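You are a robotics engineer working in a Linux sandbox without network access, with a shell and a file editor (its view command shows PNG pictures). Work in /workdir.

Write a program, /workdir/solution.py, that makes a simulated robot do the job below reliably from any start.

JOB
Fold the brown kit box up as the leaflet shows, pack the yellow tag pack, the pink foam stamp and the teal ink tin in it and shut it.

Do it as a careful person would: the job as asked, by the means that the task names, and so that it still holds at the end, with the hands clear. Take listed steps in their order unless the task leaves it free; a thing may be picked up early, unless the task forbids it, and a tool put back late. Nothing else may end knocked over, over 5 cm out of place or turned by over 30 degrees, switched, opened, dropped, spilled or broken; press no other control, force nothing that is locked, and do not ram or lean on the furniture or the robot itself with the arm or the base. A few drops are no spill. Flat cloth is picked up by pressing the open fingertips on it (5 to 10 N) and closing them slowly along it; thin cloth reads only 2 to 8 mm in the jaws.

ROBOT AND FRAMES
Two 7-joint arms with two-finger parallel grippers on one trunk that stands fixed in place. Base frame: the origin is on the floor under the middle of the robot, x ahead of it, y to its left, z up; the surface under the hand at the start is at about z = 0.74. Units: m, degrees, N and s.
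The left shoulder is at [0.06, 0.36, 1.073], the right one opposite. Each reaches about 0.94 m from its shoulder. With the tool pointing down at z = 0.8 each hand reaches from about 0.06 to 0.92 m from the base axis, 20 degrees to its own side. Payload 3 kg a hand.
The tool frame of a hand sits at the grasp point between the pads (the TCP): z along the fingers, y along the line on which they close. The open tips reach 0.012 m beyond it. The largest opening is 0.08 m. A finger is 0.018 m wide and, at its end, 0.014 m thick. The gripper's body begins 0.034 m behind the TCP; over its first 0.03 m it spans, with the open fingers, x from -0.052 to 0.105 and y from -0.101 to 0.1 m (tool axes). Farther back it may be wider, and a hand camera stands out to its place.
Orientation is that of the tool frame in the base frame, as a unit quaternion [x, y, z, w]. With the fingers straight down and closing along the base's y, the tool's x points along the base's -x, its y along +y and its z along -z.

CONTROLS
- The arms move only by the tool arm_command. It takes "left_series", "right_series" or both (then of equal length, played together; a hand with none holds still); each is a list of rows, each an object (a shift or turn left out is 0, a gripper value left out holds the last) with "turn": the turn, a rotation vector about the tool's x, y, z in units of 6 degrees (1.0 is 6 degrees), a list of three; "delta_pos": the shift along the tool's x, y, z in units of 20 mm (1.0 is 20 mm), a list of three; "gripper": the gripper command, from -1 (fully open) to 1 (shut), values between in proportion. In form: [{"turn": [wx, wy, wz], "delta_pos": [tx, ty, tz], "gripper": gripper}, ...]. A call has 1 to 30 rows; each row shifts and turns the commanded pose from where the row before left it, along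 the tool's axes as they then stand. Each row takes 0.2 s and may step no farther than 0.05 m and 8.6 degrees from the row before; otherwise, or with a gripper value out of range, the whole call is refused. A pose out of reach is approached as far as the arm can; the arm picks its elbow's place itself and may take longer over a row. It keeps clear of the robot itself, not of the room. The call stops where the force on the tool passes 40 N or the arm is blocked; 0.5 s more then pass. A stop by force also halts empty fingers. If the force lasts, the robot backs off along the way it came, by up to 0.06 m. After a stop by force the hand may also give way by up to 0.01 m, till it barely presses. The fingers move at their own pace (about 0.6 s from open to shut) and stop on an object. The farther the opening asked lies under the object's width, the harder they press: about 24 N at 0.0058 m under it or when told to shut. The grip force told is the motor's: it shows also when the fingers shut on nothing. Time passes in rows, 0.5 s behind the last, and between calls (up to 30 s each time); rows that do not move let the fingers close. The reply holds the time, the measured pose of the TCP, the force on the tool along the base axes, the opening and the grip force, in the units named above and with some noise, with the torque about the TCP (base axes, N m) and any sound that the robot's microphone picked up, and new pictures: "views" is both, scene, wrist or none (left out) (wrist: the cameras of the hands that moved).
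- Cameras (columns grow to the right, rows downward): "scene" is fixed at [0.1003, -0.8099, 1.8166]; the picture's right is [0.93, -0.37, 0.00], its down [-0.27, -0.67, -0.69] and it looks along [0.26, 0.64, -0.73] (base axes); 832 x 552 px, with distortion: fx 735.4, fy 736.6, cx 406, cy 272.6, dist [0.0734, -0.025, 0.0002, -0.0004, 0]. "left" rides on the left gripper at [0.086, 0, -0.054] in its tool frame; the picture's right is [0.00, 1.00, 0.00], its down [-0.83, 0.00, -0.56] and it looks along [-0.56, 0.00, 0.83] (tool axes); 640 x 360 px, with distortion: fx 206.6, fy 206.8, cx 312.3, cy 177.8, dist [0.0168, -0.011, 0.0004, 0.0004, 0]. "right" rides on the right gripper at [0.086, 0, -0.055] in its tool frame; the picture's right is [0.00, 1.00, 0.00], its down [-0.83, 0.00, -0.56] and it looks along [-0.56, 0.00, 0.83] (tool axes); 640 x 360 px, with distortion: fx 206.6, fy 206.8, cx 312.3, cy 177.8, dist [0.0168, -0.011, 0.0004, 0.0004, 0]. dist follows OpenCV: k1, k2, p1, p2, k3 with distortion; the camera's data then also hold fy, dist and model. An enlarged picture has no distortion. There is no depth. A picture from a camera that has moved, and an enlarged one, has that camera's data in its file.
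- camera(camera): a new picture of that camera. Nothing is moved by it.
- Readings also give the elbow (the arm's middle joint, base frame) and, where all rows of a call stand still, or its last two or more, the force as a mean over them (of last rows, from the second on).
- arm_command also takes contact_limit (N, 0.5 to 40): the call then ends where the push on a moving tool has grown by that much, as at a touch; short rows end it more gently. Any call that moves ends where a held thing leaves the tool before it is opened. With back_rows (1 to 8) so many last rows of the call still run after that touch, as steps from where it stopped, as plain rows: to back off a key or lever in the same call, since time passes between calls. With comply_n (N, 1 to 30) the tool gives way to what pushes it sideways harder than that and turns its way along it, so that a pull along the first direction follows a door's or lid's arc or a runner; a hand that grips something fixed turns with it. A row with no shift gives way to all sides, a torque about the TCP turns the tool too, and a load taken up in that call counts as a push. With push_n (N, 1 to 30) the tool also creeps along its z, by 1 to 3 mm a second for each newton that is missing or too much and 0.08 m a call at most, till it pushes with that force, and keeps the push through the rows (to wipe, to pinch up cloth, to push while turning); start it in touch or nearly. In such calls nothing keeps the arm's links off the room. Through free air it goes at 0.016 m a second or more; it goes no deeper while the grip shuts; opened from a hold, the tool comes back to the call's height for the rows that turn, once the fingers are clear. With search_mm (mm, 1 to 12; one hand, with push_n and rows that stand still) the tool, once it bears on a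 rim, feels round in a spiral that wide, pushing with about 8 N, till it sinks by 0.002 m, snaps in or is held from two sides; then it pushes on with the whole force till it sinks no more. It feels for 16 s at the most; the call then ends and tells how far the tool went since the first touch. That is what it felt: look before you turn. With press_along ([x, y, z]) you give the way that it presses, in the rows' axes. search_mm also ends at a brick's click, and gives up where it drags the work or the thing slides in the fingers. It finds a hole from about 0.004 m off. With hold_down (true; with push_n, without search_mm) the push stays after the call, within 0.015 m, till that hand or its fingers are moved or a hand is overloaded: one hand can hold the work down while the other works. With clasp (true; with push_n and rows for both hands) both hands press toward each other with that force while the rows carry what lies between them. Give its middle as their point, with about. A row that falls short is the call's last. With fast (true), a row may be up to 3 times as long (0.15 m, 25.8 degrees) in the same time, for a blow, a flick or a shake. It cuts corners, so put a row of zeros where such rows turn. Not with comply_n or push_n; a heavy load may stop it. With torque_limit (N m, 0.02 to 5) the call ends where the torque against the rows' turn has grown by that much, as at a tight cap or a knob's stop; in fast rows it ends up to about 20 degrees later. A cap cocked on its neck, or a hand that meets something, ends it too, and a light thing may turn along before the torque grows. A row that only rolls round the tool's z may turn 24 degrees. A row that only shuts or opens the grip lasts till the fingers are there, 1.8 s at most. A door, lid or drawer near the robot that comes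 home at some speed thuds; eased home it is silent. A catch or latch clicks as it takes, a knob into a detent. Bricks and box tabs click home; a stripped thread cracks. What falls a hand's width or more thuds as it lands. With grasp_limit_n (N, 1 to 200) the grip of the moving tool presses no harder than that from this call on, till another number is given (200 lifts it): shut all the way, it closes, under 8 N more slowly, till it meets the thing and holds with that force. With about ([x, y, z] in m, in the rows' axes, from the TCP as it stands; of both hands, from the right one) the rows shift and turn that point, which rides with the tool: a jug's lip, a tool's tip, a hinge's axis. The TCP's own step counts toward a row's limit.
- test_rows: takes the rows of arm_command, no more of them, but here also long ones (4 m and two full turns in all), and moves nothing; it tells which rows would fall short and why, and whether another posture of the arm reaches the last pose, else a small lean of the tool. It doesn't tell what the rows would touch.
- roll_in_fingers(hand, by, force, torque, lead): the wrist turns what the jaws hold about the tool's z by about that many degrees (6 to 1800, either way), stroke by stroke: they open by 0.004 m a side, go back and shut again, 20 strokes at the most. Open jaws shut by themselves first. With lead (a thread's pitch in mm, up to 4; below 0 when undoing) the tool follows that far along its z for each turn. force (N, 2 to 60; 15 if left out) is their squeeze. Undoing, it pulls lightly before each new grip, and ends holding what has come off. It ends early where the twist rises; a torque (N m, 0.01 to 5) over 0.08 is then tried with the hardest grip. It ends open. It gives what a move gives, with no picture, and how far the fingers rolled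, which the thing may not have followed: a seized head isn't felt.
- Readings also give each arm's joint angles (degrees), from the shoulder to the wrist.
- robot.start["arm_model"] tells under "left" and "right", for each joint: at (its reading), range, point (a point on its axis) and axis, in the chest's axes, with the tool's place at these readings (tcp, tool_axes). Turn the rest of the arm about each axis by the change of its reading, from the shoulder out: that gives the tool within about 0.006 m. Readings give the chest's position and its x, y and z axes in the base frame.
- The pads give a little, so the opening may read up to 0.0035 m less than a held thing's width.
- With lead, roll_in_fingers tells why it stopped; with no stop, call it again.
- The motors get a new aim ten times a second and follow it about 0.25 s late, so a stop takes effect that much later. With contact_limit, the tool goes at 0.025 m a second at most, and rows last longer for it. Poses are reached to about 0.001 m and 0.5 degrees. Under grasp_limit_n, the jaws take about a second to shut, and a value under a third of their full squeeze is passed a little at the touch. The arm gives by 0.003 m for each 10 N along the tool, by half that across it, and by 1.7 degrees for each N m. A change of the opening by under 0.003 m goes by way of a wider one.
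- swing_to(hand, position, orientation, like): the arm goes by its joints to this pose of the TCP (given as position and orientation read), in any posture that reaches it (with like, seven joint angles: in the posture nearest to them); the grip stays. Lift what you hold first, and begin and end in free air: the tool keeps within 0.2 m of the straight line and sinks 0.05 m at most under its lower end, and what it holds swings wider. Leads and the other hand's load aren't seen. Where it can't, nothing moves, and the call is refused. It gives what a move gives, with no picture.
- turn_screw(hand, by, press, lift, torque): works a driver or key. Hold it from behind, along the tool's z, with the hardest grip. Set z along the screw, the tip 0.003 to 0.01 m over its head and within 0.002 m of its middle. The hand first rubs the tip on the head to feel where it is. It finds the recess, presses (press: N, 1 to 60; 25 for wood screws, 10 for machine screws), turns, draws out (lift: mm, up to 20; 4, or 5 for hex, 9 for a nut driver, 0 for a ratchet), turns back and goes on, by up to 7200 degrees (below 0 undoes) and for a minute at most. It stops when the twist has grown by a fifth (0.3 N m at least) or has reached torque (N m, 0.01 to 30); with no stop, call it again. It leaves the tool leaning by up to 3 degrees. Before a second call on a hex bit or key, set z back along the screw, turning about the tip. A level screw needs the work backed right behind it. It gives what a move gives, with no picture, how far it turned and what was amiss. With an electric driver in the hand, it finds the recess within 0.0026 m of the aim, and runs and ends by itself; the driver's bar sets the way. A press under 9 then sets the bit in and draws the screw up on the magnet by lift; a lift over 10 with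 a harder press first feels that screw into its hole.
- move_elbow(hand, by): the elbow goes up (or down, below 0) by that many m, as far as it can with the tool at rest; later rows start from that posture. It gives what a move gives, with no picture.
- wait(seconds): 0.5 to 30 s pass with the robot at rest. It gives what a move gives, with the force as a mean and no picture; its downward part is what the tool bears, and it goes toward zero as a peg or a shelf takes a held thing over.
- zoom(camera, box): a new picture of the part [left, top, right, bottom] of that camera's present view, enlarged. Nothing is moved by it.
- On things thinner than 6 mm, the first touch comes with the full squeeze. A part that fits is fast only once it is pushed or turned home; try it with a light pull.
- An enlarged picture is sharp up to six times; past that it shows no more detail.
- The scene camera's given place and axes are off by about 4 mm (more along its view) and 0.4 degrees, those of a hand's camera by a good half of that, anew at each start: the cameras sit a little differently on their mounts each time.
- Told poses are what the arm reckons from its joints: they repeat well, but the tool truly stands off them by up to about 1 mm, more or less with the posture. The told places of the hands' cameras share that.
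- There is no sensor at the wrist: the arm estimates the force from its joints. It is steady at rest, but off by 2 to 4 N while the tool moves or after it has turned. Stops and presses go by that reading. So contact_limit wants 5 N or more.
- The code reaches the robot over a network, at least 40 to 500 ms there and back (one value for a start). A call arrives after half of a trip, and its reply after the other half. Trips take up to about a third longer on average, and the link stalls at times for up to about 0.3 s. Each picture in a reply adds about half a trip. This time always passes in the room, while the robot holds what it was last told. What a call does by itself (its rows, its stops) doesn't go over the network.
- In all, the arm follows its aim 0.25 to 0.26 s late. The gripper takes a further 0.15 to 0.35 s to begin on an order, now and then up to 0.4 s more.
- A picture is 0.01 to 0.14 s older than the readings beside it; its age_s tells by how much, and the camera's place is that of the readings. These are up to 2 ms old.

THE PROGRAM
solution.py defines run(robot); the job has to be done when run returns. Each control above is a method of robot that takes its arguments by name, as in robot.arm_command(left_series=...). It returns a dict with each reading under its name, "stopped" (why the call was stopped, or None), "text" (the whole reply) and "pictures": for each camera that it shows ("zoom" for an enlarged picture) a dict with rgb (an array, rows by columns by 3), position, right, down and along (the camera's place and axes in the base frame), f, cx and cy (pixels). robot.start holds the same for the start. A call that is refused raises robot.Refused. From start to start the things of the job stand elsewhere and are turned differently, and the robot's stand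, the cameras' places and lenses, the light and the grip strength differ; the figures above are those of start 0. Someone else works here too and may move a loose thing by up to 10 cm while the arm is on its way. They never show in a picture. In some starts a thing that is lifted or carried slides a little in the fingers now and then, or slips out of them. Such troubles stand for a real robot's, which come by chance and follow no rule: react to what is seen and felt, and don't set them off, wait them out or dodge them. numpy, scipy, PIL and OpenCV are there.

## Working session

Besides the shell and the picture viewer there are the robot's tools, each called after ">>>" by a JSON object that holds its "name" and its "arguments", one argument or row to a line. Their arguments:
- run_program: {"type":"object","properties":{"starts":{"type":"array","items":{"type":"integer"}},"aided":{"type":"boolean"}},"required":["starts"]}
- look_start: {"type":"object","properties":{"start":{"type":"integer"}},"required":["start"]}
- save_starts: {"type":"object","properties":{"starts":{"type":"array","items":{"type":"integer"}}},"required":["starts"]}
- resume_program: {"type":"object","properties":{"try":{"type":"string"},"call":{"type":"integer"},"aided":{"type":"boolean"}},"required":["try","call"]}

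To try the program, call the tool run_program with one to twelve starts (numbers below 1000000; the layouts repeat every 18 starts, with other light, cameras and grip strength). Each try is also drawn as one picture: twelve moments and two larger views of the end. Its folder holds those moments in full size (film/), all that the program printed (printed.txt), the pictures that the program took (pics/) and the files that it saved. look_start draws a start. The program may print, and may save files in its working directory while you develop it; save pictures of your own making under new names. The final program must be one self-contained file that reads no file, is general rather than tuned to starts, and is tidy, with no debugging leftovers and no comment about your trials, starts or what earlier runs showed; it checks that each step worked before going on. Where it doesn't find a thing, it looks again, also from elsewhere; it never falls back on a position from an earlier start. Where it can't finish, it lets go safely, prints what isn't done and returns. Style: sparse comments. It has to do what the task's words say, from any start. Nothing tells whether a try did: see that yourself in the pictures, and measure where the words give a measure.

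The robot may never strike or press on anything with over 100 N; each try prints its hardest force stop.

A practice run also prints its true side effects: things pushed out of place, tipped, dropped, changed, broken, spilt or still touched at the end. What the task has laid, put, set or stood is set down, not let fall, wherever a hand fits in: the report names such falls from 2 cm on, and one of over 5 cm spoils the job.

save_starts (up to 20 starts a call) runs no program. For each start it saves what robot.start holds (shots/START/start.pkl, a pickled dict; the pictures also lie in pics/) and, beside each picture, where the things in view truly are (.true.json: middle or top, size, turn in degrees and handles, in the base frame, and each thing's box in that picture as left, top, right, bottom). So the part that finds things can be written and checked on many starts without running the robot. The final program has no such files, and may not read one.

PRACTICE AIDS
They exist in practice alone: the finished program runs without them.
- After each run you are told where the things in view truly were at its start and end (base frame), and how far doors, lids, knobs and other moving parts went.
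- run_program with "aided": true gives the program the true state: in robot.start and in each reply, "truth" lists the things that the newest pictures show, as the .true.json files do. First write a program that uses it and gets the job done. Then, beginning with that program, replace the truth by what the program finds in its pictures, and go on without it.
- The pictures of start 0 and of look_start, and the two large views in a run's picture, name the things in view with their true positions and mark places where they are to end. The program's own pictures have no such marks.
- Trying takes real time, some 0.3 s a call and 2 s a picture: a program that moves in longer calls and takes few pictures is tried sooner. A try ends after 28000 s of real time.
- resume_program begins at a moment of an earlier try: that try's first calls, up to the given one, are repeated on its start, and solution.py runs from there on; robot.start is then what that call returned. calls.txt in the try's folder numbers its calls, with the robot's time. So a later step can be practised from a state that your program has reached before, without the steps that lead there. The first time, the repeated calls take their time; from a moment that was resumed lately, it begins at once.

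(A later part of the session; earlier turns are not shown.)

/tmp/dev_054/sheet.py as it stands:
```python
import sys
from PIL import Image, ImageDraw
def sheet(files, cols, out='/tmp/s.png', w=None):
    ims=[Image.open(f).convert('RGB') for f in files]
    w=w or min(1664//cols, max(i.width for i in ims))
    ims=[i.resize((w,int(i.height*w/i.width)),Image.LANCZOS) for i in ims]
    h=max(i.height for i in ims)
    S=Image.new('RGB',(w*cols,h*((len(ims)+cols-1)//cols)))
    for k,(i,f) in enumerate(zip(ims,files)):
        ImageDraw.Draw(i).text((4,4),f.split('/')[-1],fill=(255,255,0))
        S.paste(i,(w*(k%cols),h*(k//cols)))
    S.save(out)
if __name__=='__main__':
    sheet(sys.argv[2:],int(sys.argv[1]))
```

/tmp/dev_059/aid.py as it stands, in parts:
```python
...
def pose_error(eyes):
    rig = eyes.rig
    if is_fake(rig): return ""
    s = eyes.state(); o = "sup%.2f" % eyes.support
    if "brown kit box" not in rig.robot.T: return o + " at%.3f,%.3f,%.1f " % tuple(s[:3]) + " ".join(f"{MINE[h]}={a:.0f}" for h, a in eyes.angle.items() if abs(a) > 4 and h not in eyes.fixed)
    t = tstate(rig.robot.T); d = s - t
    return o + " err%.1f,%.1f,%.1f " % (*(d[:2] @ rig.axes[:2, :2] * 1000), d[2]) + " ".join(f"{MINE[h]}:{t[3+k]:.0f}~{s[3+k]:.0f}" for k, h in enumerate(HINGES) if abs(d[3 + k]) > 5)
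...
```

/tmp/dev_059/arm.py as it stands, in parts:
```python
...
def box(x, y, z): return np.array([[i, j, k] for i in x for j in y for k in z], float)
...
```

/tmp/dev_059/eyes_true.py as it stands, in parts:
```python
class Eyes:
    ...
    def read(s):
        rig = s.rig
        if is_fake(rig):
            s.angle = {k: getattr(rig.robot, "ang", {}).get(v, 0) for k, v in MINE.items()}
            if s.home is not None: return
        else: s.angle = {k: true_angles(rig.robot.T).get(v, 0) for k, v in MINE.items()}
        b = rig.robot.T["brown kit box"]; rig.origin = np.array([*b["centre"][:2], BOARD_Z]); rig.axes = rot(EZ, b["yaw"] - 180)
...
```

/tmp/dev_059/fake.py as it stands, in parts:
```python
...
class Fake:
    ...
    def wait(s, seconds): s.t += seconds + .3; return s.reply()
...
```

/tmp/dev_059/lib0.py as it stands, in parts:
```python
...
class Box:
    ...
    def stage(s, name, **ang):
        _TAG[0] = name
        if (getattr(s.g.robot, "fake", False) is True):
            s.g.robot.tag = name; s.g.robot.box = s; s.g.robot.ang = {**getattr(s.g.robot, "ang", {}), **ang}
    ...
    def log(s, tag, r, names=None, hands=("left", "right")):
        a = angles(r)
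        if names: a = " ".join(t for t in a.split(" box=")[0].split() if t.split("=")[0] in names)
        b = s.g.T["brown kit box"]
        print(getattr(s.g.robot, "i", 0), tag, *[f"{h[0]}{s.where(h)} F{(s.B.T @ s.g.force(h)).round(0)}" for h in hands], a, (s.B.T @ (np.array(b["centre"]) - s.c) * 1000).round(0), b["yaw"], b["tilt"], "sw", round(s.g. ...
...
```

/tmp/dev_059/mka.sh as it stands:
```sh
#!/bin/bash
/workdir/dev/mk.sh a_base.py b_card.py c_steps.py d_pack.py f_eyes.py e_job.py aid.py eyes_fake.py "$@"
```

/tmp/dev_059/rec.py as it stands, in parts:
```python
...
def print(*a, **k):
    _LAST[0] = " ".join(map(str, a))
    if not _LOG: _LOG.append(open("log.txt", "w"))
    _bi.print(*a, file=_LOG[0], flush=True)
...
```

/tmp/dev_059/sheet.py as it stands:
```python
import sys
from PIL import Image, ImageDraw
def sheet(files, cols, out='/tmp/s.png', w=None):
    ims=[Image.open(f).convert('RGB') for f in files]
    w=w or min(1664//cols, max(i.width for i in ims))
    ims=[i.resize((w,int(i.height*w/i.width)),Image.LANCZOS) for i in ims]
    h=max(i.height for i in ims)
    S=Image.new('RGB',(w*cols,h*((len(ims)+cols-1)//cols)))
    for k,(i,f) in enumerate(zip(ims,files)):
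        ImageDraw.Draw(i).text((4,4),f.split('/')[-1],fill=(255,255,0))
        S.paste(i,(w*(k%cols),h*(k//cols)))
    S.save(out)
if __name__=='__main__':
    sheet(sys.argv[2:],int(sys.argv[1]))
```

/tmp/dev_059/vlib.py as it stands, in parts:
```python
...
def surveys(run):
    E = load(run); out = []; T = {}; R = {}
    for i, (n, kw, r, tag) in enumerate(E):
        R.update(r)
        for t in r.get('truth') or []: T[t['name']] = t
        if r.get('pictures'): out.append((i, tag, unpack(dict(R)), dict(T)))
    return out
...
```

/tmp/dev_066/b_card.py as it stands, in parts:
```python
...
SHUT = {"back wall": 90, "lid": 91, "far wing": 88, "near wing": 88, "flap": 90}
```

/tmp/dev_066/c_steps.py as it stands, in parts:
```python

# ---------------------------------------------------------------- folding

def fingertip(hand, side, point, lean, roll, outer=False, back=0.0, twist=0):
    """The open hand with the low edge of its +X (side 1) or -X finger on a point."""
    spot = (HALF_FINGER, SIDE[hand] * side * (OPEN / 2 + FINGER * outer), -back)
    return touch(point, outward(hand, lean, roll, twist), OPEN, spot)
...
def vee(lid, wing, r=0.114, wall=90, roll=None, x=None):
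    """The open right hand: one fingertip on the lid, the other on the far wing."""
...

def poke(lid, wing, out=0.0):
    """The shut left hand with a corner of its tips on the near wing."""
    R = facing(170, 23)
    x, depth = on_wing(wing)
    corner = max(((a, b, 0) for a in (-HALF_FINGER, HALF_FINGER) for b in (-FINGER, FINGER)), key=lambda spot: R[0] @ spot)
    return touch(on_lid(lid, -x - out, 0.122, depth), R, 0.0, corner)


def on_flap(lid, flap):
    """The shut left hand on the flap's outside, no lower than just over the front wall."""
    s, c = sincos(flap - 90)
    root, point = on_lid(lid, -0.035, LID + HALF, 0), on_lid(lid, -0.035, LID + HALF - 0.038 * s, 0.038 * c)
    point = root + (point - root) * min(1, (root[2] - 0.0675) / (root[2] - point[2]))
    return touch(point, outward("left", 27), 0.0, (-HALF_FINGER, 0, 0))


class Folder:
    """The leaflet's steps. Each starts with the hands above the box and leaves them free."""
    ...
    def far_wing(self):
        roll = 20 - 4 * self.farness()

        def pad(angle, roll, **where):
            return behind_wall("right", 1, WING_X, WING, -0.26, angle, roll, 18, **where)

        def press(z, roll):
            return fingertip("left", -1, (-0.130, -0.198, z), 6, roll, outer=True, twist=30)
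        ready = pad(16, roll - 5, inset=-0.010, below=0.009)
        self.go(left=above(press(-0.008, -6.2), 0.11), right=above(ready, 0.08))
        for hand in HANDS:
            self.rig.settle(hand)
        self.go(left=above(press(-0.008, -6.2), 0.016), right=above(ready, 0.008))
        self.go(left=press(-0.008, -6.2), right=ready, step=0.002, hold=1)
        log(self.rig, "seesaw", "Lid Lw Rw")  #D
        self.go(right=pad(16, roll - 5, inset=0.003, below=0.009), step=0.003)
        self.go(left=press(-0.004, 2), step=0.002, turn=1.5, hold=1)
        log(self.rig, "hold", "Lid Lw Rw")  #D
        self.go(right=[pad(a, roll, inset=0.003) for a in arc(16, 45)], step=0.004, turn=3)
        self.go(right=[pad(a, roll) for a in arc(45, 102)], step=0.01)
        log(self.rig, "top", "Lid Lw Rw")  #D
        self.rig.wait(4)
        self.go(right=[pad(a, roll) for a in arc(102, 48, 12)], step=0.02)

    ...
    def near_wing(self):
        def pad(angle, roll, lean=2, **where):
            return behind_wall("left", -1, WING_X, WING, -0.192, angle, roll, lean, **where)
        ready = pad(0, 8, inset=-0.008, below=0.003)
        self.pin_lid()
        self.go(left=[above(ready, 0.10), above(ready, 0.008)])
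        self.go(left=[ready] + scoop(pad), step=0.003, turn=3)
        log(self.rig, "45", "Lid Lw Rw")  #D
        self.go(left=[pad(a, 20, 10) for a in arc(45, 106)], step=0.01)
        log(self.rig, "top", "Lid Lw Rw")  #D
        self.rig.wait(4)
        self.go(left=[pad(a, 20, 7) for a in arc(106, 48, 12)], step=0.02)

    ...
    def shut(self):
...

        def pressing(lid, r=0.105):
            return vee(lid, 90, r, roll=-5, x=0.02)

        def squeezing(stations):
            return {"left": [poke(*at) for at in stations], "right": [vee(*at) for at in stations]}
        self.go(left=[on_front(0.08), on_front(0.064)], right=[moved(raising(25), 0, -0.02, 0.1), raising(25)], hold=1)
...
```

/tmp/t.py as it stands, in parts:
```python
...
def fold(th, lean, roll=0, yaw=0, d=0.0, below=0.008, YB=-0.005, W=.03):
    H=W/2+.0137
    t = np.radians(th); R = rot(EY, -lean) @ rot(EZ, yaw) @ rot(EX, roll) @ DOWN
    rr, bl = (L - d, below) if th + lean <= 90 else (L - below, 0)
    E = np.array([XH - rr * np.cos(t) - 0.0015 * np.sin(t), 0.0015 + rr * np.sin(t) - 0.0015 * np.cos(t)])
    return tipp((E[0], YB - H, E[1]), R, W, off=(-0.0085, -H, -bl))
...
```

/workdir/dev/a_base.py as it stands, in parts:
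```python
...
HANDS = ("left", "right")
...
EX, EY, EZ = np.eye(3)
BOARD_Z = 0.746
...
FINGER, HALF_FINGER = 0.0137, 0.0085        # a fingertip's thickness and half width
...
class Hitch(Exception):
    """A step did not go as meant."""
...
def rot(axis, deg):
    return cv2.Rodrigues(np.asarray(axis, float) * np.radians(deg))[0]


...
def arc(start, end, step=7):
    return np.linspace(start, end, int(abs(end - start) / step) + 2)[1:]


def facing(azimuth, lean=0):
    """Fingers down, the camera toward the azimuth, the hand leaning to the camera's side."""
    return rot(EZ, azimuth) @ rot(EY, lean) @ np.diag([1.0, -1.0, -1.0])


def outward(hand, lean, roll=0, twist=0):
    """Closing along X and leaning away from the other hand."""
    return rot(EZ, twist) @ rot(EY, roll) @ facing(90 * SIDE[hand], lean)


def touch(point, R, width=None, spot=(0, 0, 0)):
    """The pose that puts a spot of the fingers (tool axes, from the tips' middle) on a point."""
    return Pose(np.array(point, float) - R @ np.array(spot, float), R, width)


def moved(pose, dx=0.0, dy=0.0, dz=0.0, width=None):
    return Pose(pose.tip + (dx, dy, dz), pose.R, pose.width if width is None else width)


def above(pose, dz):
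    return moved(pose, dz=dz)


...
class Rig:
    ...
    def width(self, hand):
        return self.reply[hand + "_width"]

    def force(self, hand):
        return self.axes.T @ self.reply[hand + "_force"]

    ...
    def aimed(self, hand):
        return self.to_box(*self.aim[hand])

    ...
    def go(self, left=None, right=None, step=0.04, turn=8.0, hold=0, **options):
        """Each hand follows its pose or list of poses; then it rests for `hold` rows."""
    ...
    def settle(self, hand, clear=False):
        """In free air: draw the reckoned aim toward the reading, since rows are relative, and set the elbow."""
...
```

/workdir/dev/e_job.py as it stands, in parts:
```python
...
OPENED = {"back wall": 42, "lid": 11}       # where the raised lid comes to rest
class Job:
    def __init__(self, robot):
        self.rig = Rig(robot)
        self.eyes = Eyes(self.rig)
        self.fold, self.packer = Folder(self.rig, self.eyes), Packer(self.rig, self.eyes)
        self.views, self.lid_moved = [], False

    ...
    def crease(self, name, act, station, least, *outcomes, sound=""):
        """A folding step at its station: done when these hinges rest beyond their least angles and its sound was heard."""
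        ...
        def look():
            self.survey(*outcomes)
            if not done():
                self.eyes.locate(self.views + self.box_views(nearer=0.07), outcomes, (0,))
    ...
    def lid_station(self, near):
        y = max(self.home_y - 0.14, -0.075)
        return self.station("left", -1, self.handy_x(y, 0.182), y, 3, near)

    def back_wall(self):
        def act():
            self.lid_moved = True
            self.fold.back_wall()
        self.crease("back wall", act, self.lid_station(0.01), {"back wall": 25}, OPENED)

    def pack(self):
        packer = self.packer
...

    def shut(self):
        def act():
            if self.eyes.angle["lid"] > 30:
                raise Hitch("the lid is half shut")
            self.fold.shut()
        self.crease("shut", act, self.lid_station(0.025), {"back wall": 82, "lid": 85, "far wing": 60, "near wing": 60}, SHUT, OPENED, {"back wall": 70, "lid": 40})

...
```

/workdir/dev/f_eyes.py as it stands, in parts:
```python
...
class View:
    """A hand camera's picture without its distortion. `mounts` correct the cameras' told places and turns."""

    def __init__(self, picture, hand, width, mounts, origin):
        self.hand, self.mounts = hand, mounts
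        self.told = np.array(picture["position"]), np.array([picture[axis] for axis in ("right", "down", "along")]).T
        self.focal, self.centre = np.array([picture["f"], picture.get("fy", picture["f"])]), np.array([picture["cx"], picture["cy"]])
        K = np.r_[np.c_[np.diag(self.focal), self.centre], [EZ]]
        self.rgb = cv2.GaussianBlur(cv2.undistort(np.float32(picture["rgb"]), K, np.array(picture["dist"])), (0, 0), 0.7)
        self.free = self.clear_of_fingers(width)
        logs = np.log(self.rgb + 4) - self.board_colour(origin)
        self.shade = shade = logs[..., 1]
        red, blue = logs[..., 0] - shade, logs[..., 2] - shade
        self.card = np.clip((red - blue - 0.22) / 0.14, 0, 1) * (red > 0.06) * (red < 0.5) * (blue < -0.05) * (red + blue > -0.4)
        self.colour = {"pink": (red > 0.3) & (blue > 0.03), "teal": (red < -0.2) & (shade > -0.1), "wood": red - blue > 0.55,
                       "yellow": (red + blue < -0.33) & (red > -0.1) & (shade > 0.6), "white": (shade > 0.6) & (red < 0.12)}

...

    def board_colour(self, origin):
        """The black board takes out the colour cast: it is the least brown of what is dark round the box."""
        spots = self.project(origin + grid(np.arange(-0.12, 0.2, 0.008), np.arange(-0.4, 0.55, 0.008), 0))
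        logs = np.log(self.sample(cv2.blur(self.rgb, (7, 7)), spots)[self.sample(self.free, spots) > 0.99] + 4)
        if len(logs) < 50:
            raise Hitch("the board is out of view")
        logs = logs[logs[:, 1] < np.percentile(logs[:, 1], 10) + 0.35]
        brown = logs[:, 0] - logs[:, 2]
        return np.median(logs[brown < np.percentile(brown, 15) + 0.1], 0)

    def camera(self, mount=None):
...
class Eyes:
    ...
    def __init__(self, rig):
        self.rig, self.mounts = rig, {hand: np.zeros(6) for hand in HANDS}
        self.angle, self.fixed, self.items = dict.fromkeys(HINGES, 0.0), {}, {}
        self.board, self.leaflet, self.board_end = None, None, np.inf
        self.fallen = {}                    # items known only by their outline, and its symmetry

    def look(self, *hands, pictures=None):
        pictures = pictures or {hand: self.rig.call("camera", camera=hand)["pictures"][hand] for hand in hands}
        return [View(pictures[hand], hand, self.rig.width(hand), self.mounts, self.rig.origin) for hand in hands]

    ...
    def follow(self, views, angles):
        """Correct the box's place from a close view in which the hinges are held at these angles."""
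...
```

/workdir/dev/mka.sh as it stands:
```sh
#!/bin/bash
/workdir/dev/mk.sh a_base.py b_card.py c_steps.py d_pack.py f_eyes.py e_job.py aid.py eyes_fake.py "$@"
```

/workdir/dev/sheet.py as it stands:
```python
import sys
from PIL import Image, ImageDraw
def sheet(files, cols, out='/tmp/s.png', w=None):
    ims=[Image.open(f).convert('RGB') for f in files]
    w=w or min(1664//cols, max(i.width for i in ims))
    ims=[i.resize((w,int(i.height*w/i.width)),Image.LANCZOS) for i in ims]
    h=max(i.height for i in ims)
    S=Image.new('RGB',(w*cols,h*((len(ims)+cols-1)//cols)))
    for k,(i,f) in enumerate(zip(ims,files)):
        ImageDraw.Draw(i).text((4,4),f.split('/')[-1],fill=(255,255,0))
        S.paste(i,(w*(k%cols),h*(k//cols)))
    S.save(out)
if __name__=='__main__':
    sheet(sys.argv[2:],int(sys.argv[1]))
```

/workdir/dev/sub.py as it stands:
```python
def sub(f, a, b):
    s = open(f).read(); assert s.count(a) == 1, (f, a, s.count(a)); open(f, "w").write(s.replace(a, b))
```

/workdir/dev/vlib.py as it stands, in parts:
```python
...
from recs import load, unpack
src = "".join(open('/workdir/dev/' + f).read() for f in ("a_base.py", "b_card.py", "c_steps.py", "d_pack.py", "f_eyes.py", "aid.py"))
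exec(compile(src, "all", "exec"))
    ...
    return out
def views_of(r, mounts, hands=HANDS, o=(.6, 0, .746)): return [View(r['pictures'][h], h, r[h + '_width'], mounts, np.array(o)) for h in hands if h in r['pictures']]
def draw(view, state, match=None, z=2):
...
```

```bash
cd /workdir/dev; cat all.py fake.py | cut -c1-220; grep -hE "top .*Lid=.* Lw" ../runs/062_start5[4-9]/log.txt ../runs/073_start212/log.txt | grep -v Fl= | cut -c1-140
```

```text
import sys, scan, fake
from multiprocessing import Pool
def job(n):
    st, t, q = fake.one(n); r = scan.margins(st)
    lf = min((d['leaf'][0], t + ':' + d['leaf'][1]) for t, d in st.items() if 'leaf' in d)
    return f"{n}: " + ', '.join(f"{m:.1f} {w}" for m, w in r[:5] if m < 1.0) + (f" leaf {lf}" if lf[0] < 12 else '')
if __name__ == '__main__':
    with Pool(2) as p: print(*p.map(job, [int(a) for a in sys.argv[1:]] or range(18)), sep='\n')
"""kinematic stand-in for the robot: python3 fake.py [layouts]"""
import sys, pickle, json, glob, io, contextlib, importlib.util
from arm import *
from lib0 import rot, EZ
import plan
def truth(n):
    T = {}
    for f in glob.glob(f'/workdir/shots/{n}/pics/*.true.json'):
        d = json.load(open(f))
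        for t in (d if isinstance(d, list) else d.get('things', d.get('truth'))): T[t['name']] = t
    return T
def swivel(q):
    F = fk(q); w = F[4][0] - SH; w /= np.linalg.norm(w); n = np.cross([0, 0, 1], w); n /= np.linalg.norm(n); e = F[3][0] - SH
    return np.degrees(np.arctan2(-(e @ n), e @ np.cross(w, n)))
def set_swivel(q, a):
    p, R = fk(q)[7]; q = np.array(q, float)
    for _ in range(200):
        d = a - swivel(q)
        if abs(d) < 0.5: break
        nv = np.linalg.svd(jac(fk(q)))[2][-1]; nv = nv / np.abs(nv).max()
        s = (swivel(q + 0.1 * nv) - swivel(q)) / 0.1
        q2 = q + nv * np.clip(d / s, -2, 2)
        if (q2 > HI).any() or (q2 < LO).any(): break
        q, _ = follow("right", q2, p, R)
    return q
class Fake:
    fake = True
    class Refused(Exception): pass
    def __init__(s, n, gaps=True):
        s.start = pickle.load(open(f'/workdir/shots/{n}/start.pkl', 'rb')); T = truth(n); s.start['truth'] = list(T.values()); s.T = T
        b = T['brown kit box']; s.B = rot(EZ, b['yaw'] - 180); s.c = np.array([*b['centre'][:2], .746])
        s.q = {h: np.array(s.start[h + '_joint angles'], float) for h in ('left', 'right')}
        s.P = {h: (np.array(s.start[h + '_position']), Rot.from_quat(s.start[h + '_orientation']).as_matrix()) for h in s.q}
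        s.wall = .645 if n in (1, 4, 8) else .6 if n in (3, 12, 14, 16) else .54; s.w = {h: .08 for h in s.q}; s.t = 0; s.tag = 'start'; s.stats = {}; s.gaps = gaps
        s.leaf = {"leaf": np.array([[.165 + d + .51 * z, y, z] for z in (0, .265) for y in (-.23, .19) for d in (0, .004)])}
    def reply(s):
        r = {'stopped': None, 'text': 'heard: click' * (s.tag == 'front wall'), 'time': s.t, 'pictures': {}, 'truth': []}
        for h in s.q:
            e = fk(s.q[h])[3][0]
            r.update({h + '_position': s.P[h][0].tolist(), h + '_orientation': Rot.from_matrix(s.P[h][1]).as_quat().tolist(), h + '_force': [0, 0, 0], h + '_wrist_torque': [0, 0, 0],
                      h + '_width': s.w[h], h + '_finger_force': 20 * (s.w[h] == .045), h + '_joint angles': s.q[h].tolist(), h + '_elbow': (M @ e if h == 'left' else e).tolist()})
        return r
    def low(s, k, v, extra=''):
        d = s.stats.setdefault(s.tag, {})
        if k not in d or v < d[k][0]: d[k] = (v, extra)
    def check(s, full):
        for h, q in s.q.items():
            m = np.minimum(q - LO, HI - q); s.low('J' + h[0], m.min(), f'q{m.argmin() + 1}'); s.low('sw' + h[0], -swivel(q)); s.low('si' + h[0], swivel(q)); s.low('q4' + h[0], q[3])
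        if not (full and s.gaps): return
        A = {h: {k: (V - s.c) @ s.B for k, V in parts(h, s.q[h], s.w[h]).items()} for h in s.q}
        k, v = max(((k, V[:, 1].max()) for k, V in parts('left', s.q['left'], s.w['left']).items()), key=lambda e: e[1]); s.low('wall', (s.wall - v) * 1000, k)
        arms = lambda d: {k: v for k, v in d.items() if k[0] == 'l'}; hand = lambda d: {k: v for k, v in d.items() if k[0] != 'l'}
        g = min(nearest(arms(A['left']), A['right'])[0], nearest(hand(A['left']), arms(A['right']))[0]); s.low('arm', g[0], g[1] + '-' + g[2])
        g = nearest(hand(A['left']), hand(A['right']), .04)[0]; s.low('hand', g[0], g[1] + '-' + g[2])
        if getattr(s, 'ang', None):
            off = s.B.T @ (s.rig.origin - s.c); P = {k: v + off for k, v in plan.blank(s.ang).items() if v[:, 2].max() > .004}
            for h in A:
                g = nearest({k: v for k, v in A[h].items() if k[0] not in 'fg'}, P, .03)[0]; s.low('box' + h[0], g[0], g[1] + '-' + g[2])
        for h in A:
            g = nearest(A[h], s.leaf, .04)[0]; s.low('leaf', g[0], h[0] + g[1])
            k, v = min(((k, V[:, 2].min()) for k, V in A[h].items() if k[0] not in 'fg'), key=lambda e: e[1]); s.low('z' + h[0], v * 1000, k)
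    def arm_command(s, left_series=None, right_series=None, **kw):
        S = {h: v for h, v in (('left', left_series), ('right', right_series)) if v}
        n = len(next(iter(S.values()))); assert n <= 30
        for i in range(n):
            for h, rows in S.items():
                row = rows[i]; p, R = s.P[h]; d = np.array(row.get('delta_pos', [0, 0, 0])) * .02; t = np.array(row.get('turn', [0, 0, 0])) * 6
                k = 3 if kw.get('fast') else 1
                assert np.linalg.norm(d) <= .05 * k and (np.linalg.norm(t) <= 8.6 * k or (np.abs(t[:2]).max() < 1e-9 and abs(t[2]) <= 24))
                s.P[h] = (p + R @ d, R @ Rot.from_rotvec(np.radians(t)).as_matrix())
                if 'gripper' in row:
                    w = (1 - row['gripper']) * .04; item = h == 'left' and s.tag in ('pack', 'park')
                    if item and w < .01 and s.w[h] > .05: s.got = s.P[h][0]
                    if item and w > .05 and s.w[h] < .05: s.put = s.P[h][0]
                    s.w[h] = max(w, .045 if item else .009 if h == 'left' and s.tag == 'front wall' else .0025)
                s.q[h], e = follow(h, s.q[h], *s.P[h]); s.low('err' + h[0], -e * 1000)
            s.t += .2; s.check(i % 4 == 1 or i == n - 1)
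        s.t += .75
        return s.reply()
    def wait(s, seconds): s.t += seconds + .3; return s.reply()
    def move_elbow(s, hand, by, deg=0):
        s.q[hand] = set_swivel(s.q[hand], deg); s.t += 2; s.check(True); return s.reply()
    def swing_to(s, hand, position, orientation, like=None):
        s.P[hand] = (np.array(position), Rot.from_quat(orientation).as_matrix())
        s.q[hand], e = follow(hand, like or s.q[hand], *s.P[hand]); s.low('err' + hand[0], -e * 1000); s.t += 3; s.check(True); return s.reply()
    def camera(s, camera): return s.reply()
def one(n):
    spec = importlib.util.spec_from_file_location('sol', '/workdir/solution.py'); m = importlib.util.module_from_spec(spec); spec.loader.exec_module(m)
    f = Fake(n)
    with contextlib.redirect_stdout(io.StringIO()): getattr(m, 'dry', m.run)(f)
    return f.stats, f.t, f.q
if __name__ == '__main__':
    from multiprocessing import Pool
    L = [int(a) for a in sys.argv[1:]] or [0, 2, 4, 7, 8, 11, 14, 16]
    with Pool(2) as p: res = p.map(one, L)
    for tag in res[0][0]:
        o = f'{tag:11s}'
        for k in ('errl', 'errr', 'Jl', 'Jr', 'q4l', 'q4r', 'swl', 'sil', 'swr', 'sir', 'wall', 'arm', 'hand', 'leaf', 'boxl', 'boxr', 'zl', 'zr'):
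            c = [(r[0][tag][k][0], n, r[0][tag][k][1]) for r, n in zip(res, L) if k in r[0].get(tag, {})]
            if not c: continue
            v, n, e = min(c)
            if k[:2] == 'sw' and v > -22 - 22 * (k[2] == 'r') or k == 'sir' and v > 22 or k[:3] == 'err' and v > -1 or k[0] == 'J' and v > 12 or k[:2] == 'q4' and v > 45 or k in ('hand', 'leaf') and v >= 30 or k[:3] == '
            o += f' {k}={-v if k[:2] in ("sw", "er") else v:.0f}{e and ":" + e}@{n}'
        len(o) > 12 and print(o)
    print('time', round(res[0][1]), *([r[2] for r in res] if len(L) == 1 else []))
172 top l[-79,-180,4]F[-6,-3,19] r[47,-252,53]F[4,-2,1] Lid=0 Lw=89 Rw=-2 d[5,-4,2] -3 sw1,38
188 top l[-44,-201,51]F[-7,-3,4] r[53,-289,10]F[5,-1,24] Lid=-0 Lw=50 Rw=97 d[6,-1,2] -1 sw-7,41
145 top l[-79,-181,4]F[-6,2,16] r[46,-253,52]F[4,-1,2] Lid=0 Lw=90 Rw=-1 d[6,-6,2] -2 sw6,33
160 top l[-44,-202,51]F[-5,0,0] r[54,-289,11]F[3,-1,22] Lid=-0 Lw=51 Rw=99 d[5,-2,2] -1 sw1,35
146 top l[-80,-180,3]F[-5,-2,17] r[46,-252,53]F[5,0,2] Lid=0 Lw=93 Rw=0 d[1,-2,2] -1 sw1,35
162 top l[-45,-201,51]F[-7,-3,4] r[53,-289,10]F[6,-2,25] Lid=-0 Lw=52 Rw=100 d[6,0,1] -1 sw-7,35
152 top l[-78,-180,5]F[-8,6,19] r[45,-252,53]F[5,-1,2] Lid=0 Lw=95 Rw=0 d[3,-4,2] -1 sw4,36
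167 top l[-44,-200,51]F[-7,6,2] r[53,-288,11]F[5,-2,23] Lid=-0 Lw=54 Rw=97 d[6,0,1] -1 sw-1,33
143 top l[-79,-181,4]F[-6,-1,17] r[46,-253,53]F[5,0,6] Lid=0 Lw=93 Rw=0 d[4,-4,2] -1 sw4,34
158 top l[-44,-201,51]F[-5,-2,1] r[51,-289,11]F[5,-4,26] Lid=-0 Lw=52 Rw=98 d[4,-1,1] -1 sw-1,31
147 top l[-80,-181,4]F[-8,0,21] r[46,-252,52]F[6,1,1] Lid=0 Lw=92 Rw=0 d[4,-4,2] -2 sw5,35
162 top l[-44,-201,51]F[-9,-2,8] r[52,-288,10]F[4,-3,26] Lid=-0 Lw=52 Rw=98 d[5,1,2] -1 sw0,32
146 top l[-79,-181,4]F[-6,-1,20] r[45,-253,51]F[3,0,2] Lid=0 Lw=93 Rw=0 d[4,-4,2] -1 sw6,30
161 top l[-44,-201,50]F[-4,0,5] r[55,-289,11]F[2,-1,20] Lid=-0 Lw=52 Rw=95 d[8,0,1] -2 sw2,38
```

```bash
cd /workdir/dev; cp -r /workdir/dev /tmp/dev_072 2>/dev/null; ./mka.sh; (time OMP_NUM_THREADS=1 python3 fake.py 0 2 7 14) 2>&1 | grep -E "wing|real"; python3 - <<'EOF'
from sub import sub
sub('c_steps.py', 'arc(45, 102)]', 'arc(45, 120)]')
sub('c_steps.py', 'arc(102, 48, 12)]', 'arc(120, 48, 12)]')
sub('c_steps.py', 'arc(45, 106)]', 'arc(45, 120)]')
sub('c_steps.py', 'arc(106, 48, 12)]', 'arc(120, 48, 12)]')
EOF
./mka.sh;  OMP_NUM_THREADS=1 python3 fake.py 0 2 7 14 | grep -E "wing"
```

```text
far wing    swr=51@7 arm=49:l7-body@14 boxl=14:cam-Rs@0 zr=26:body@2
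far wing>   sir=17@7
near wing   sil=-12@0 swr=44@7 boxl=4:cam-Rs@14 zl=25:body@2 zr=8:cam@2
real	0m20.251s
far wing    swr=51@7 arm=45:l7-body@14 boxl=14:cam-Rs@0 zr=26:body@2
far wing>   sir=17@7
near wing   sil=-12@0 swr=44@7 boxl=4:cam-Rs@14 zl=25:body@2 zr=8:cam@2
```

```bash
cd /workdir/runs/072_start214; ls pics/*.png | tr '\n' ' ' | sed 's/pics\///g' | cut -c380-900; echo; grep -n camera calls.txt | awk '{print $1,$2}' | sed 's/^[0-9]*://' | tr '\n' ';' | cut -c300-800
```

```text
5_right.png 237_left.png 238_right.png 254_left.png 255_right.png 266_left.png 267_right.png 286_left.png 287_right.png 293_left.png 295_left.png 308_left.png 309_right.png 315_left.png 318_left.png 324_left.png 326_left.png 331_left.png 332_right.png 335_left.png 342_left.png 347_left.png 348_right.png 351_left.png 354_left.png 357_left.png 361_left.png 364_left.png 367_left.png 373_left.png 378_left.png 379_right.png 383_left.png 386_left.png 389_left.png 392_left.png 395_left.png 398_left.png 405_left.png 410_lef

9;246 434.1;252 441.9;254 443.9;266 463.3;267 463.4;273 473.0;275 475.1;281 484.7;283 486.8;288 494.5;289 494.6;292 499.2;298 506.7;303 513.9;304 514.2;307 518.8;310 523.1;313 526.0;316 529.0;319 533.0;322 537.6;328 545.4;333 553.5;334 553.7;337 558.4;340 562.8;343 566.3;346 570.0;349 573.9;352 578.1;358 585.8;363 592.9;364 593.0;367 597.5;370 602.5;373 606.2;376 609.2;379 613.0;382 617.2;388 624.9;393 632.1;394 632.2;397 636.6;400 641.0;403 644.0;406 646.8;409 650.6;412 655.0;418 662.5;423 669.7
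```

```bash
cd /workdir/runs/072_start214/pics; python3 /workdir/dev/sheet.py 3 308_left.png 315_left.png 318_left.png 324_left.png 326_left.png 331_left.png 335_left.png 342_left.png 347_left.png 351_left.png 354_left.png 357_left.png 361_left.png 364_left.png 367_left.png 373_left.png 378_left.png 383_left.png; for n in 315 318 324 326 335 342 373; do cut -c1-60 ${n}_left.json; echo; done
```

```text
{"position": [0.7147, 0.4396, 0.9155], "right": [-0.1014, 0.

{"position": [0.7144, 0.4471, 0.8405], "right": [-0.0357, 0.

{"position": [0.7807, 0.495, 0.8809], "right": [0.0027, 1.0,

{"position": [0.7829, 0.4921, 0.8058], "right": [0.0028, 1.0

{"position": [0.5566, 0.384, 1.0202], "right": [0.999, 0.045

{"position": [0.7856, 0.4933, 0.8811], "right": [0.0034, 1.0

{"position": [0.786, 0.494, 0.8823], "right": [0.003, 1.0, -
```

View /tmp/s.png

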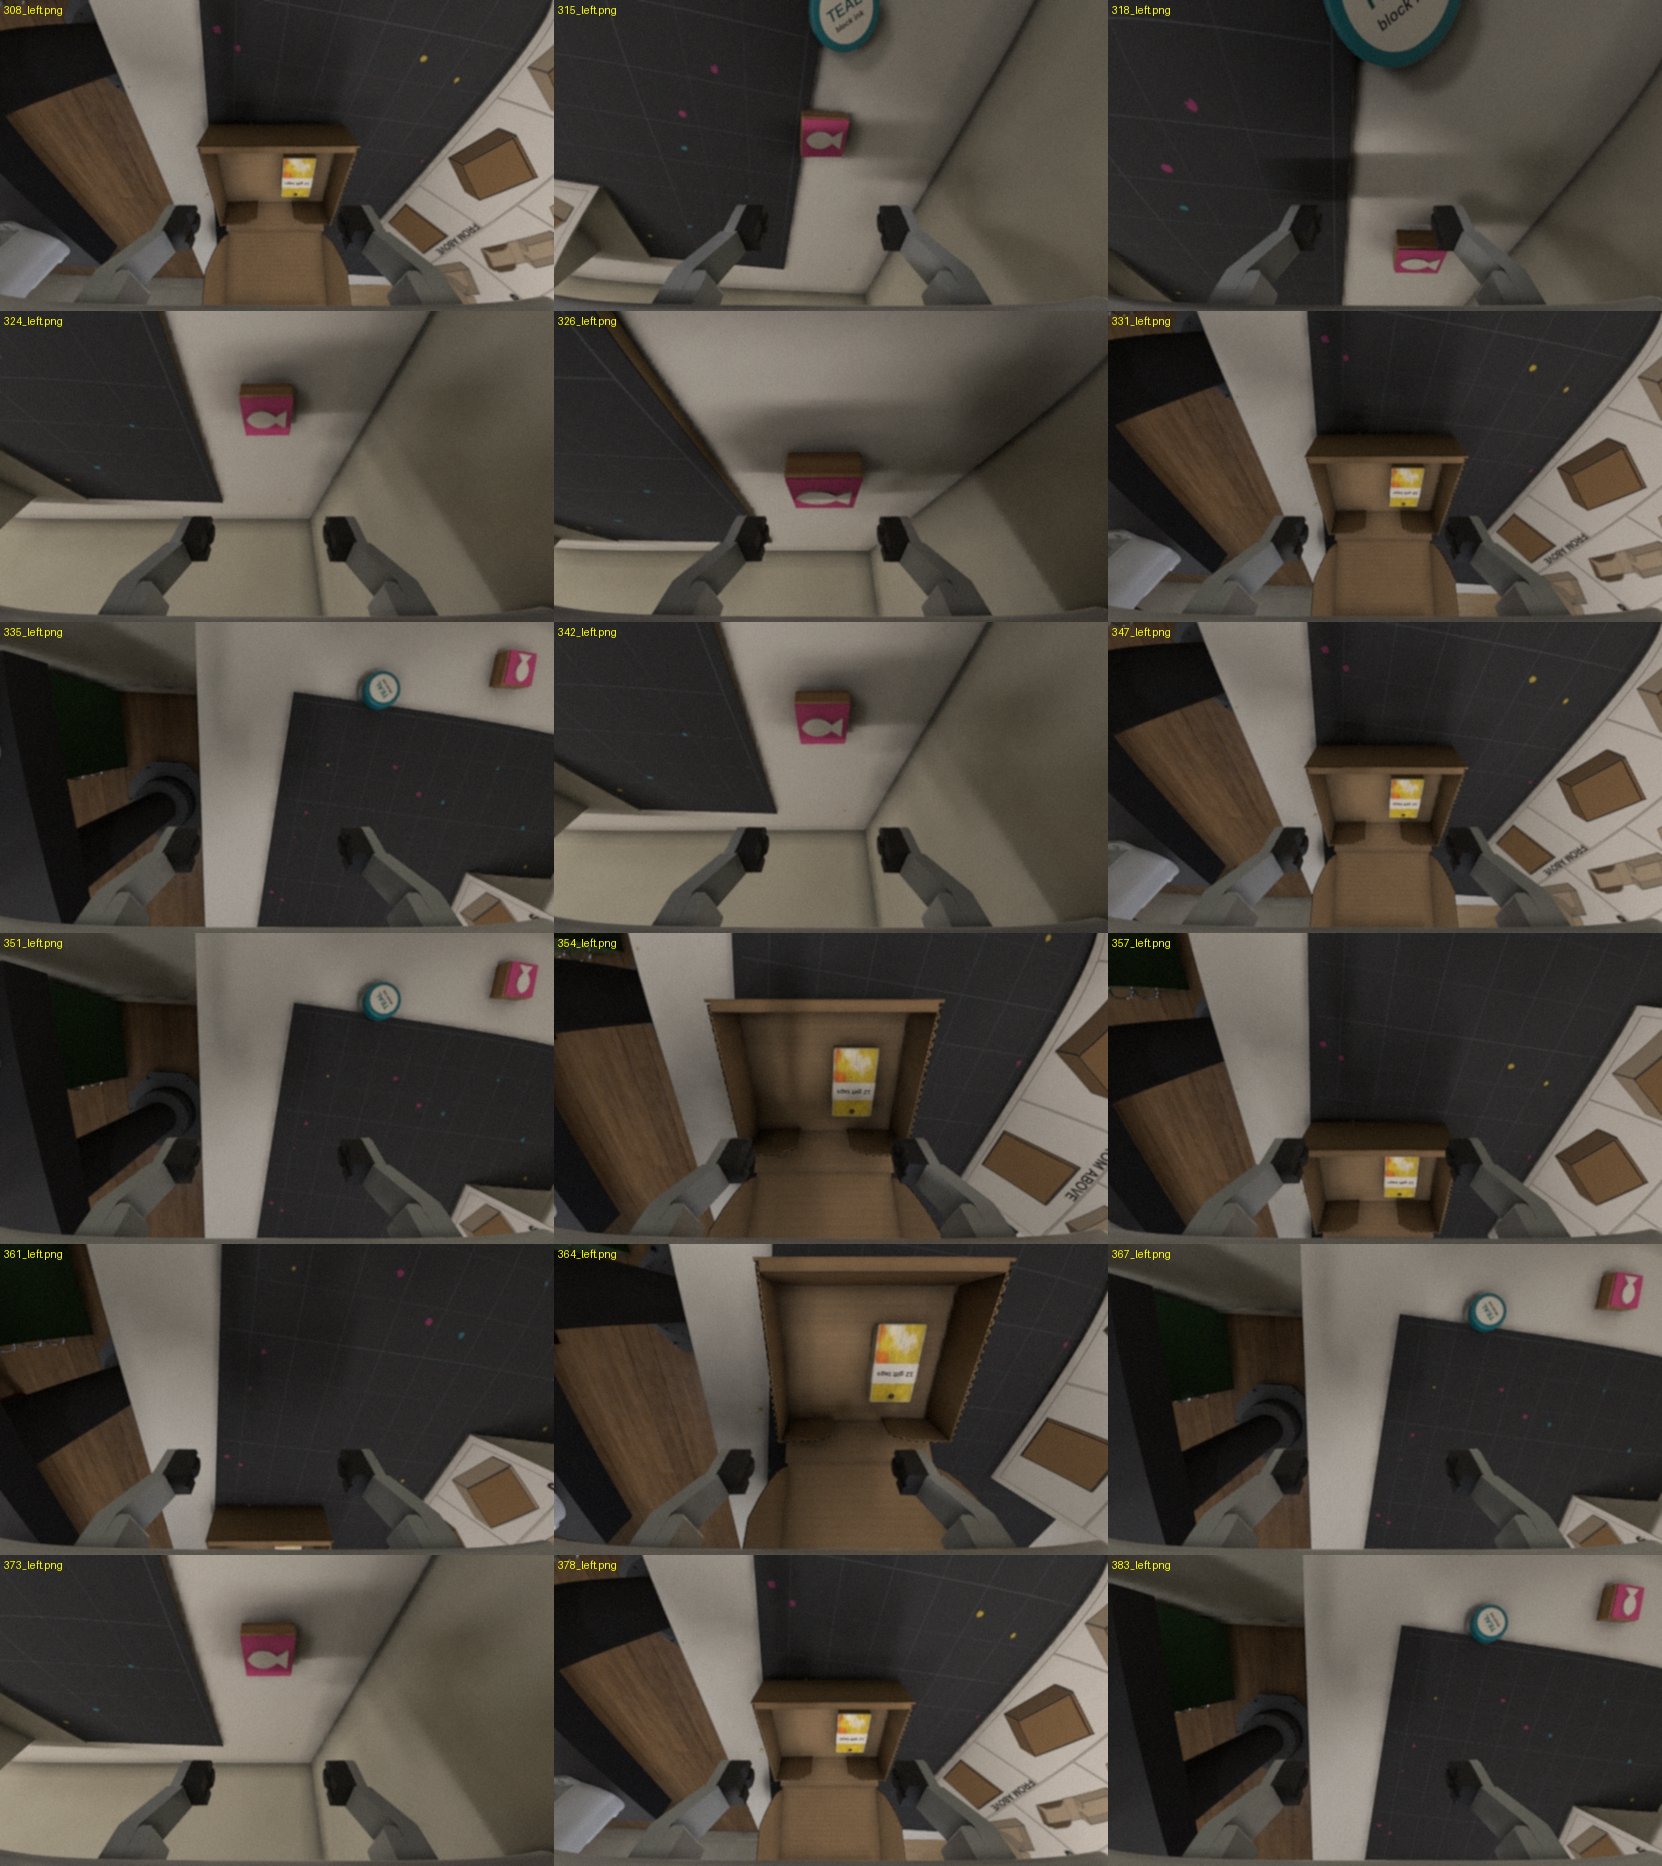

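```bash
cd /workdir/dev; cat > bc.py <<'EOF'
from vlib import *
for run in sys.argv[1:]:
    C = {h: [] for h in HANDS}
    for i, tag, r, T in surveys(run):
        o = np.r_[T['brown kit box']['centre'][:2], BOARD_Z] if 'brown kit box' in T else np.array([.6, 0, BOARD_Z])
        for h in r['pictures']:
            if h in HANDS:
                v = View(r['pictures'][h], h, r[h + '_width'], {k: np.zeros(6) for k in HANDS}, o); C[h].append(v.board_colour(o))
    print(run, *[f"{h[0]} n{len(c)} G {np.percentile((np.array(c) - np.median(c, 0))[:, 1], (0, 10, 90, 100)).round(2)} rb {np.abs((d := np.array(c) - np.median(c, 0))[:, [0, 2]] - d[:, 1:2]).max(0).round(2)}" for h, c in C.items()])
EOF
OMP_NUM_THREADS=1 python3 bc.py 062_start54 062_start55 062_start56 062_start57 062_start58 062_start59 062_start60 062_start61 061_start52 058_start16 073_start212
```

```text
062_start54 l n39 G [-1.99 -0.24  0.24  0.39] rb [0.11 0.08] r n23 G [-0.1  -0.09  0.04  0.12] rb [0.03 0.06]
062_start55 l n32 G [-2.07 -0.38  0.18  0.22] rb [0.08 0.08] r n22 G [-0.18 -0.1   0.08  0.15] rb [0.11 0.07]
062_start56 l n30 G [-1.77 -0.24  0.28  0.48] rb [0.07 0.07] r n21 G [-0.1  -0.07  0.05  0.11] rb [0.03 0.05]
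062_start57 l n28 G [-1.91 -0.2   0.13  0.34] rb [0.07 0.06] r n20 G [-0.12 -0.07  0.09  0.11] rb [0.04 0.05]
062_start58 l n33 G [-1.8  -0.24  0.09  0.22] rb [0.07 0.05] r n22 G [-0.11 -0.04  0.09  0.1 ] rb [0.02 0.03]
062_start59 l n29 G [-2.01 -0.14  0.11  0.18] rb [0.13 0.17] r n21 G [-0.2  -0.07  0.09  0.18] rb [0.03 0.01]
062_start60 l n33 G [-1.93 -0.23  0.16  0.27] rb [0.17 0.17] r n22 G [-0.37 -0.3   0.08  0.12] rb [0.01 0.02]
062_start61 l n31 G [-1.85 -0.47  0.14  0.29] rb [0.07 0.06] r n21 G [-0.55 -0.39  0.08  0.11] rb [0.01 0.03]
061_start52 l n41 G [-1.84 -0.11  0.19  0.32] rb [0.13 0.09] r n24 G [-0.11 -0.08  0.07  0.16] rb [0.02 0.01]
058_start16 l n36 G [-2.13 -0.17  0.09  0.12] rb [0.1  0.06] r n25 G [-0.12 -0.08  0.06  0.09] rb [0.09 0.03]
073_start212 l n28 G [-1.96 -0.3   0.26  0.3 ] rb [0.12 0.06] r n20 G [-0.58 -0.53  0.07  0.11] rb [0.01 0.02]
```

```bash
cd /workdir/dev; python3 - <<'EOF'
from sub import sub
# board colour
sub('f_eyes.py', 'def __init__(self, picture, hand, width, mounts, origin):', 'def __init__(self, picture, hand, width, mounts, origin, boards):')
sub('f_eyes.py', '- self.board_colour(origin)', '- self.board_colour(origin, boards)')
sub('f_eyes.py', '''    def board_colour(self, origin):
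        """The black board takes out the colour cast: it is the least brown of what is dark round the box."""
''', '''    def board_colour(self, origin, earlier):
        """The black board takes out the colour cast: the least brown of what is dark round the box, else as in earlier views."""
''')
sub('f_eyes.py', '''        if len(logs) < 50:
            raise Hitch("the board is out of view")
        logs = logs[logs[:, 1] < np.percentile(logs[:, 1], 10) + 0.35]
        brown = logs[:, 0] - logs[:, 2]
        return np.median(logs[brown < np.percentile(brown, 15) + 0.1], 0)
''', '''        if len(logs) >= 50:
            logs = logs[logs[:, 1] < np.percentile(logs[:, 1], 10) + 0.35]
            brown = logs[:, 0] - logs[:, 2]
            colour = np.median(logs[brown < np.percentile(brown, 15) + 0.1], 0)
            if not earlier or colour[1] < np.median(earlier, 0)[1] + 0.7:
                earlier.append(colour)
                return colour
        if not earlier:
            raise Hitch("the board is out of view")
        return np.median(earlier, 0)
''')
sub('f_eyes.py', '''        self.rig, self.mounts = rig, {hand: np.zeros(6) for hand in HANDS}
''', '''        self.rig, self.mounts = rig, {hand: np.zeros(6) for hand in HANDS}
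        self.board_colours = {hand: [] for hand in HANDS}
''')
sub('f_eyes.py', '''        return [View(pictures[hand], hand, self.rig.width(hand), self.mounts, self.rig.origin) for hand in hands]''',
 '''        return [View(pictures[hand], hand, self.rig.width(hand), self.mounts, self.rig.origin, self.board_colours[hand]) for hand in hands]''')
sub('vlib.py', "mounts, np.array(o))", "mounts, np.array(o), [])")

s = open('c_steps.py').read()
i = s.index('    def shut(self):')
s = s[:i] + '''    def lower_lid(self):
        """Stand the back wall up and squeeze the wings inward while the lid comes down."""
        rig = self.rig

        def on_front(z):
            return touch((-0.05, 0.083, z), outward("left", 18), 0.0, (HALF_FINGER, 0, 0))

        def raising(wall):
            return vee(np.interp(wall, (50, 90), (8, 20)), 35, np.interp(wall, (60, 90), (0.122, 0.114)), wall)

        def squeezing(stations):
            return {"left": [poke(*at) for at in stations], "right": [vee(*at) for at in stations]}
        clear = moved(raising(25), 0, -0.02, 0.1)
        self.go(left=[on_front(0.08), on_front(0.064)], right=[clear, raising(25)], hold=1)
        self.go(left=on_front(0.046), step=0.003)
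        stage(rig, "shut1", Bw=90, Lid=30)  #D
        self.go(right=[raising(a) for a in arc(25, 90, 8)] + [vee(a, 35) for a in (26, 32, 37)], step=0.025)
        log(rig, "up", "Bw Lid Lw Rw")  #D
        rig.wait(3)
        self.go(right=[vee(a, 35) for a in (32, 27)], step=0.012)
        self.go(left=on_front(0.062), step=0.003)
        self.go(left=[on_front(0.066), touch((-0.14, 0.06, 0.10), rot(EZ, 160) @ rot(EY, 12) @ rot(EZ, -160) @ facing(140), 0.0),
                      poke(27, 35, 0.02), poke(27, 35)])
        stage(rig, "shut2", Lw=105, Rw=105)  #D
        self.go(**squeezing([(27, wing) for wing in arc(35, 113, 8)]))
        log(rig, "squeezed", "Bw Lid Lw Rw")  #D
        if rig.force("right")[0] - rig.force("left")[0] < SQUEEZE_LEAST:
            self.go(left=[poke(27, 70), poke(27, 35, 0.03)], right=[vee(27, 70), vee(27, 35)], step=0.008)
            self.go(right=[raising(a) for a in arc(90, 25, 8)] + [clear], step=0.025)
            raise Hitch("the wings are not between the hands")
        stage(rig, "shut3", Lid=45)  #D
        self.go(step=0.01, **squeezing([(lid, 113) for lid in arc(27, 58, 2)]))
        log(rig, "58", "Bw Lid Lw Rw")  #D
        stage(rig, "rel", Lid=58, Lw=90, Rw=90)  #D
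        way = squeezing([(58, wing) for wing in arc(113, 65, 10)])
        self.go(left=way["left"] + [poke(58, 65, 0.02)], right=way["right"] + [pressing(58, 0.114)])
        log(rig, "rel", "Bw Lid Lw Rw")  #D
        stage(rig, "ramp")  #D
        rig.settle("right")
        self.go(left=touch((-0.135, 0.06, 0.10), facing(130, 6), 0.0))

    def tuck(self):
        """Hold the lid half down, push the flap in behind the front wall and press the lid home."""
        rig = self.rig
        self.go(left=[touch((-0.10, 0.115, 0.09), facing(95, 12), 0.0), moved(on_flap(66, 90), dy=0.03)], right=[pressing(62, 0.11), pressing(66)])
        self.eyes.follow(self.eyes.look("left"), {**SHUT, "lid": 66})
        log(rig, "followed " + pose_error(self.eyes), "Bw Lid Lw Rw Fl")  #D
        stage(rig, "tuck", Lid=66, Fl=104)  #D
        self.go(left=moved(on_flap(66, 90), dy=0.008), right=pressing(66))
        self.go(left=on_flap(66, 108), step=0.004)
        log(rig, "tuck", "Lid Lw Rw Fl")  #D
        self.go(left=[on_flap(a, 108) for a in arc(66, 77, 1.5)], right=[pressing(a + 1) for a in arc(66, 77, 1.5)], step=0.01)
        log(rig, "77", "Lid Lw Rw Fl")  #D
        tucked = rig.aimed("left")
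        self.go(left=[moved(tucked, dy=0.02), moved(tucked, dy=0.06, dz=0.04)])
        stage(rig, "home", Lid=85)  #D
        self.go(right=[pressing(a) for a in arc(79, 93, 2)], step=0.01, hold=15)
        log(rig, "home", "Bw Lid Lw Rw Fl")  #D
        self.go(right=above(rig.aimed("right"), 0.02), step=0.004)
'''
s = s.replace('''def poke(lid, wing''', '''def pressing(lid, r=0.105):
    return vee(lid, 90, r, roll=-5, x=0.02)


def poke(lid, wing''')
s = s.replace('''# ---------------------------------------------------------------- folding
''', '''# ---------------------------------------------------------------- folding

SQUEEZE_LEAST = 9                           # N, both hands together, when they have bent the wings inward

''')
open('c_steps.py', 'w').write(s)
sub('e_job.py', '''        def act():
            if self.eyes.angle["lid"] > 30:
                raise Hitch("the lid is half shut")
            self.fold.shut()
        self.crease("shut", act, self.lid_station(0.025), {"back wall": 82, "lid": 85, "far wing": 60, "near wing": 60}, SHUT, OPENED, {"back wall": 70, "lid": 40})
''', '''        def is_open():
            return self.eyes.angle["lid"] < 30

        def act():
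            if not is_open():
                raise Hitch("the lid is half shut")
            self.fold.lower_lid()
            self.fold.tuck()
        self.crease("shut", act, lambda: is_open() and self.lid_station(0.025)(), {"back wall": 82, "lid": 85, "far wing": 60, "near wing": 60},
                    SHUT, OPENED, {"back wall": 70, "lid": 40})
''')
sub('fake.py', "h + '_force': [0, 0, 0]", "h + '_force': [(h == 'right') * 20 * (s.tag == 'shut2'), 0, 0]")
EOF
grep -n "== " ../runs/073_start212/log.txt | cut -c1-60; cat > x8.py <<'EOF'

# the first squeeze counts as failed
_ll = Folder.lower_lid
def _lower(self):
    global SQUEEZE_LEAST
    SQUEEZE_LEAST = 9 if getattr(self, "again", 0) else 99; self.again = 1
    _ll(self)
Folder.lower_lid = _lower
EOF
FROM=073_start212 ./mka.sh x8.py
```

```text
2:6 == begin sup0.92 err0.4,0.6,0.1  t=9 d[0,-1,1] 0 sw4,40
5:18 == shove sup0.86 err0.1,0.7,0.1  t=29 d[0,0,2] 0 sw5,35
9:31 == far side sup0.83 err0.2,0.8,0.2  t=58 Ls=85 Lfe=-12 
13:42 == near side sup0.85 err0.2,0.8,0.0  t=87 Ls=85 Rs=85 
17:56 == carry sup0.86 err0.2,0.7,0.1  t=107 Ls=85 Rs=85 Lfe
23:77 == front ears sup0.83 err-0.2,0.5,0.1  t=151 Ls=85 Rs=
35:107 == front wall sup0.81 err0.1,0.7,0.1  t=211 Lbe=-12 R
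39:126 == back ears sup0.75 err-0.5,0.7,0.2  t=255 Lbe=92 Rb
41:138 == carry sup0.69 err-0.9,1.0,0.3  t=271 Lbe=92 Rbe=92
47:154 == far wing sup0.70 err-0.6,1.2,0.2  t=304 Lbe=92 Rbe
51:168 == near wing sup0.72 err-0.8,0.9,0.3  t=335 Lbe=92 Rb
56:188 == flap sup0.77 err-0.7,1.0,0.2  t=373 Lbe=92 Rbe=92 
59:203 == flap crease sup0.66 err-0.2,0.8,0.1 Fl:92~98 t=404
61:215 == carry sup0.73 err-0.2,0.8,0.1 Fl:92~98 t=421 Lbe=9
66:233 == back wall sup0.78 err-0.3,0.8,-0.0 Fl:92~98 t=457 
73:254 == pack sup0.83 err-0.3,0.7,-0.0 Fl:92~98 t=490 Lbe=9
80:275 == pack sup0.79 err-0.3,0.8,-0.0 Fl:92~98 t=524 Lbe=9
87:296 == pack sup0.80 err-0.4,1.0,-0.0 Fl:92~98 t=558 Lbe=9
98:320 == shut sup0.63 err0.3,0.5,0.2  t=614 Lbe=92 Rbe=92 B
```

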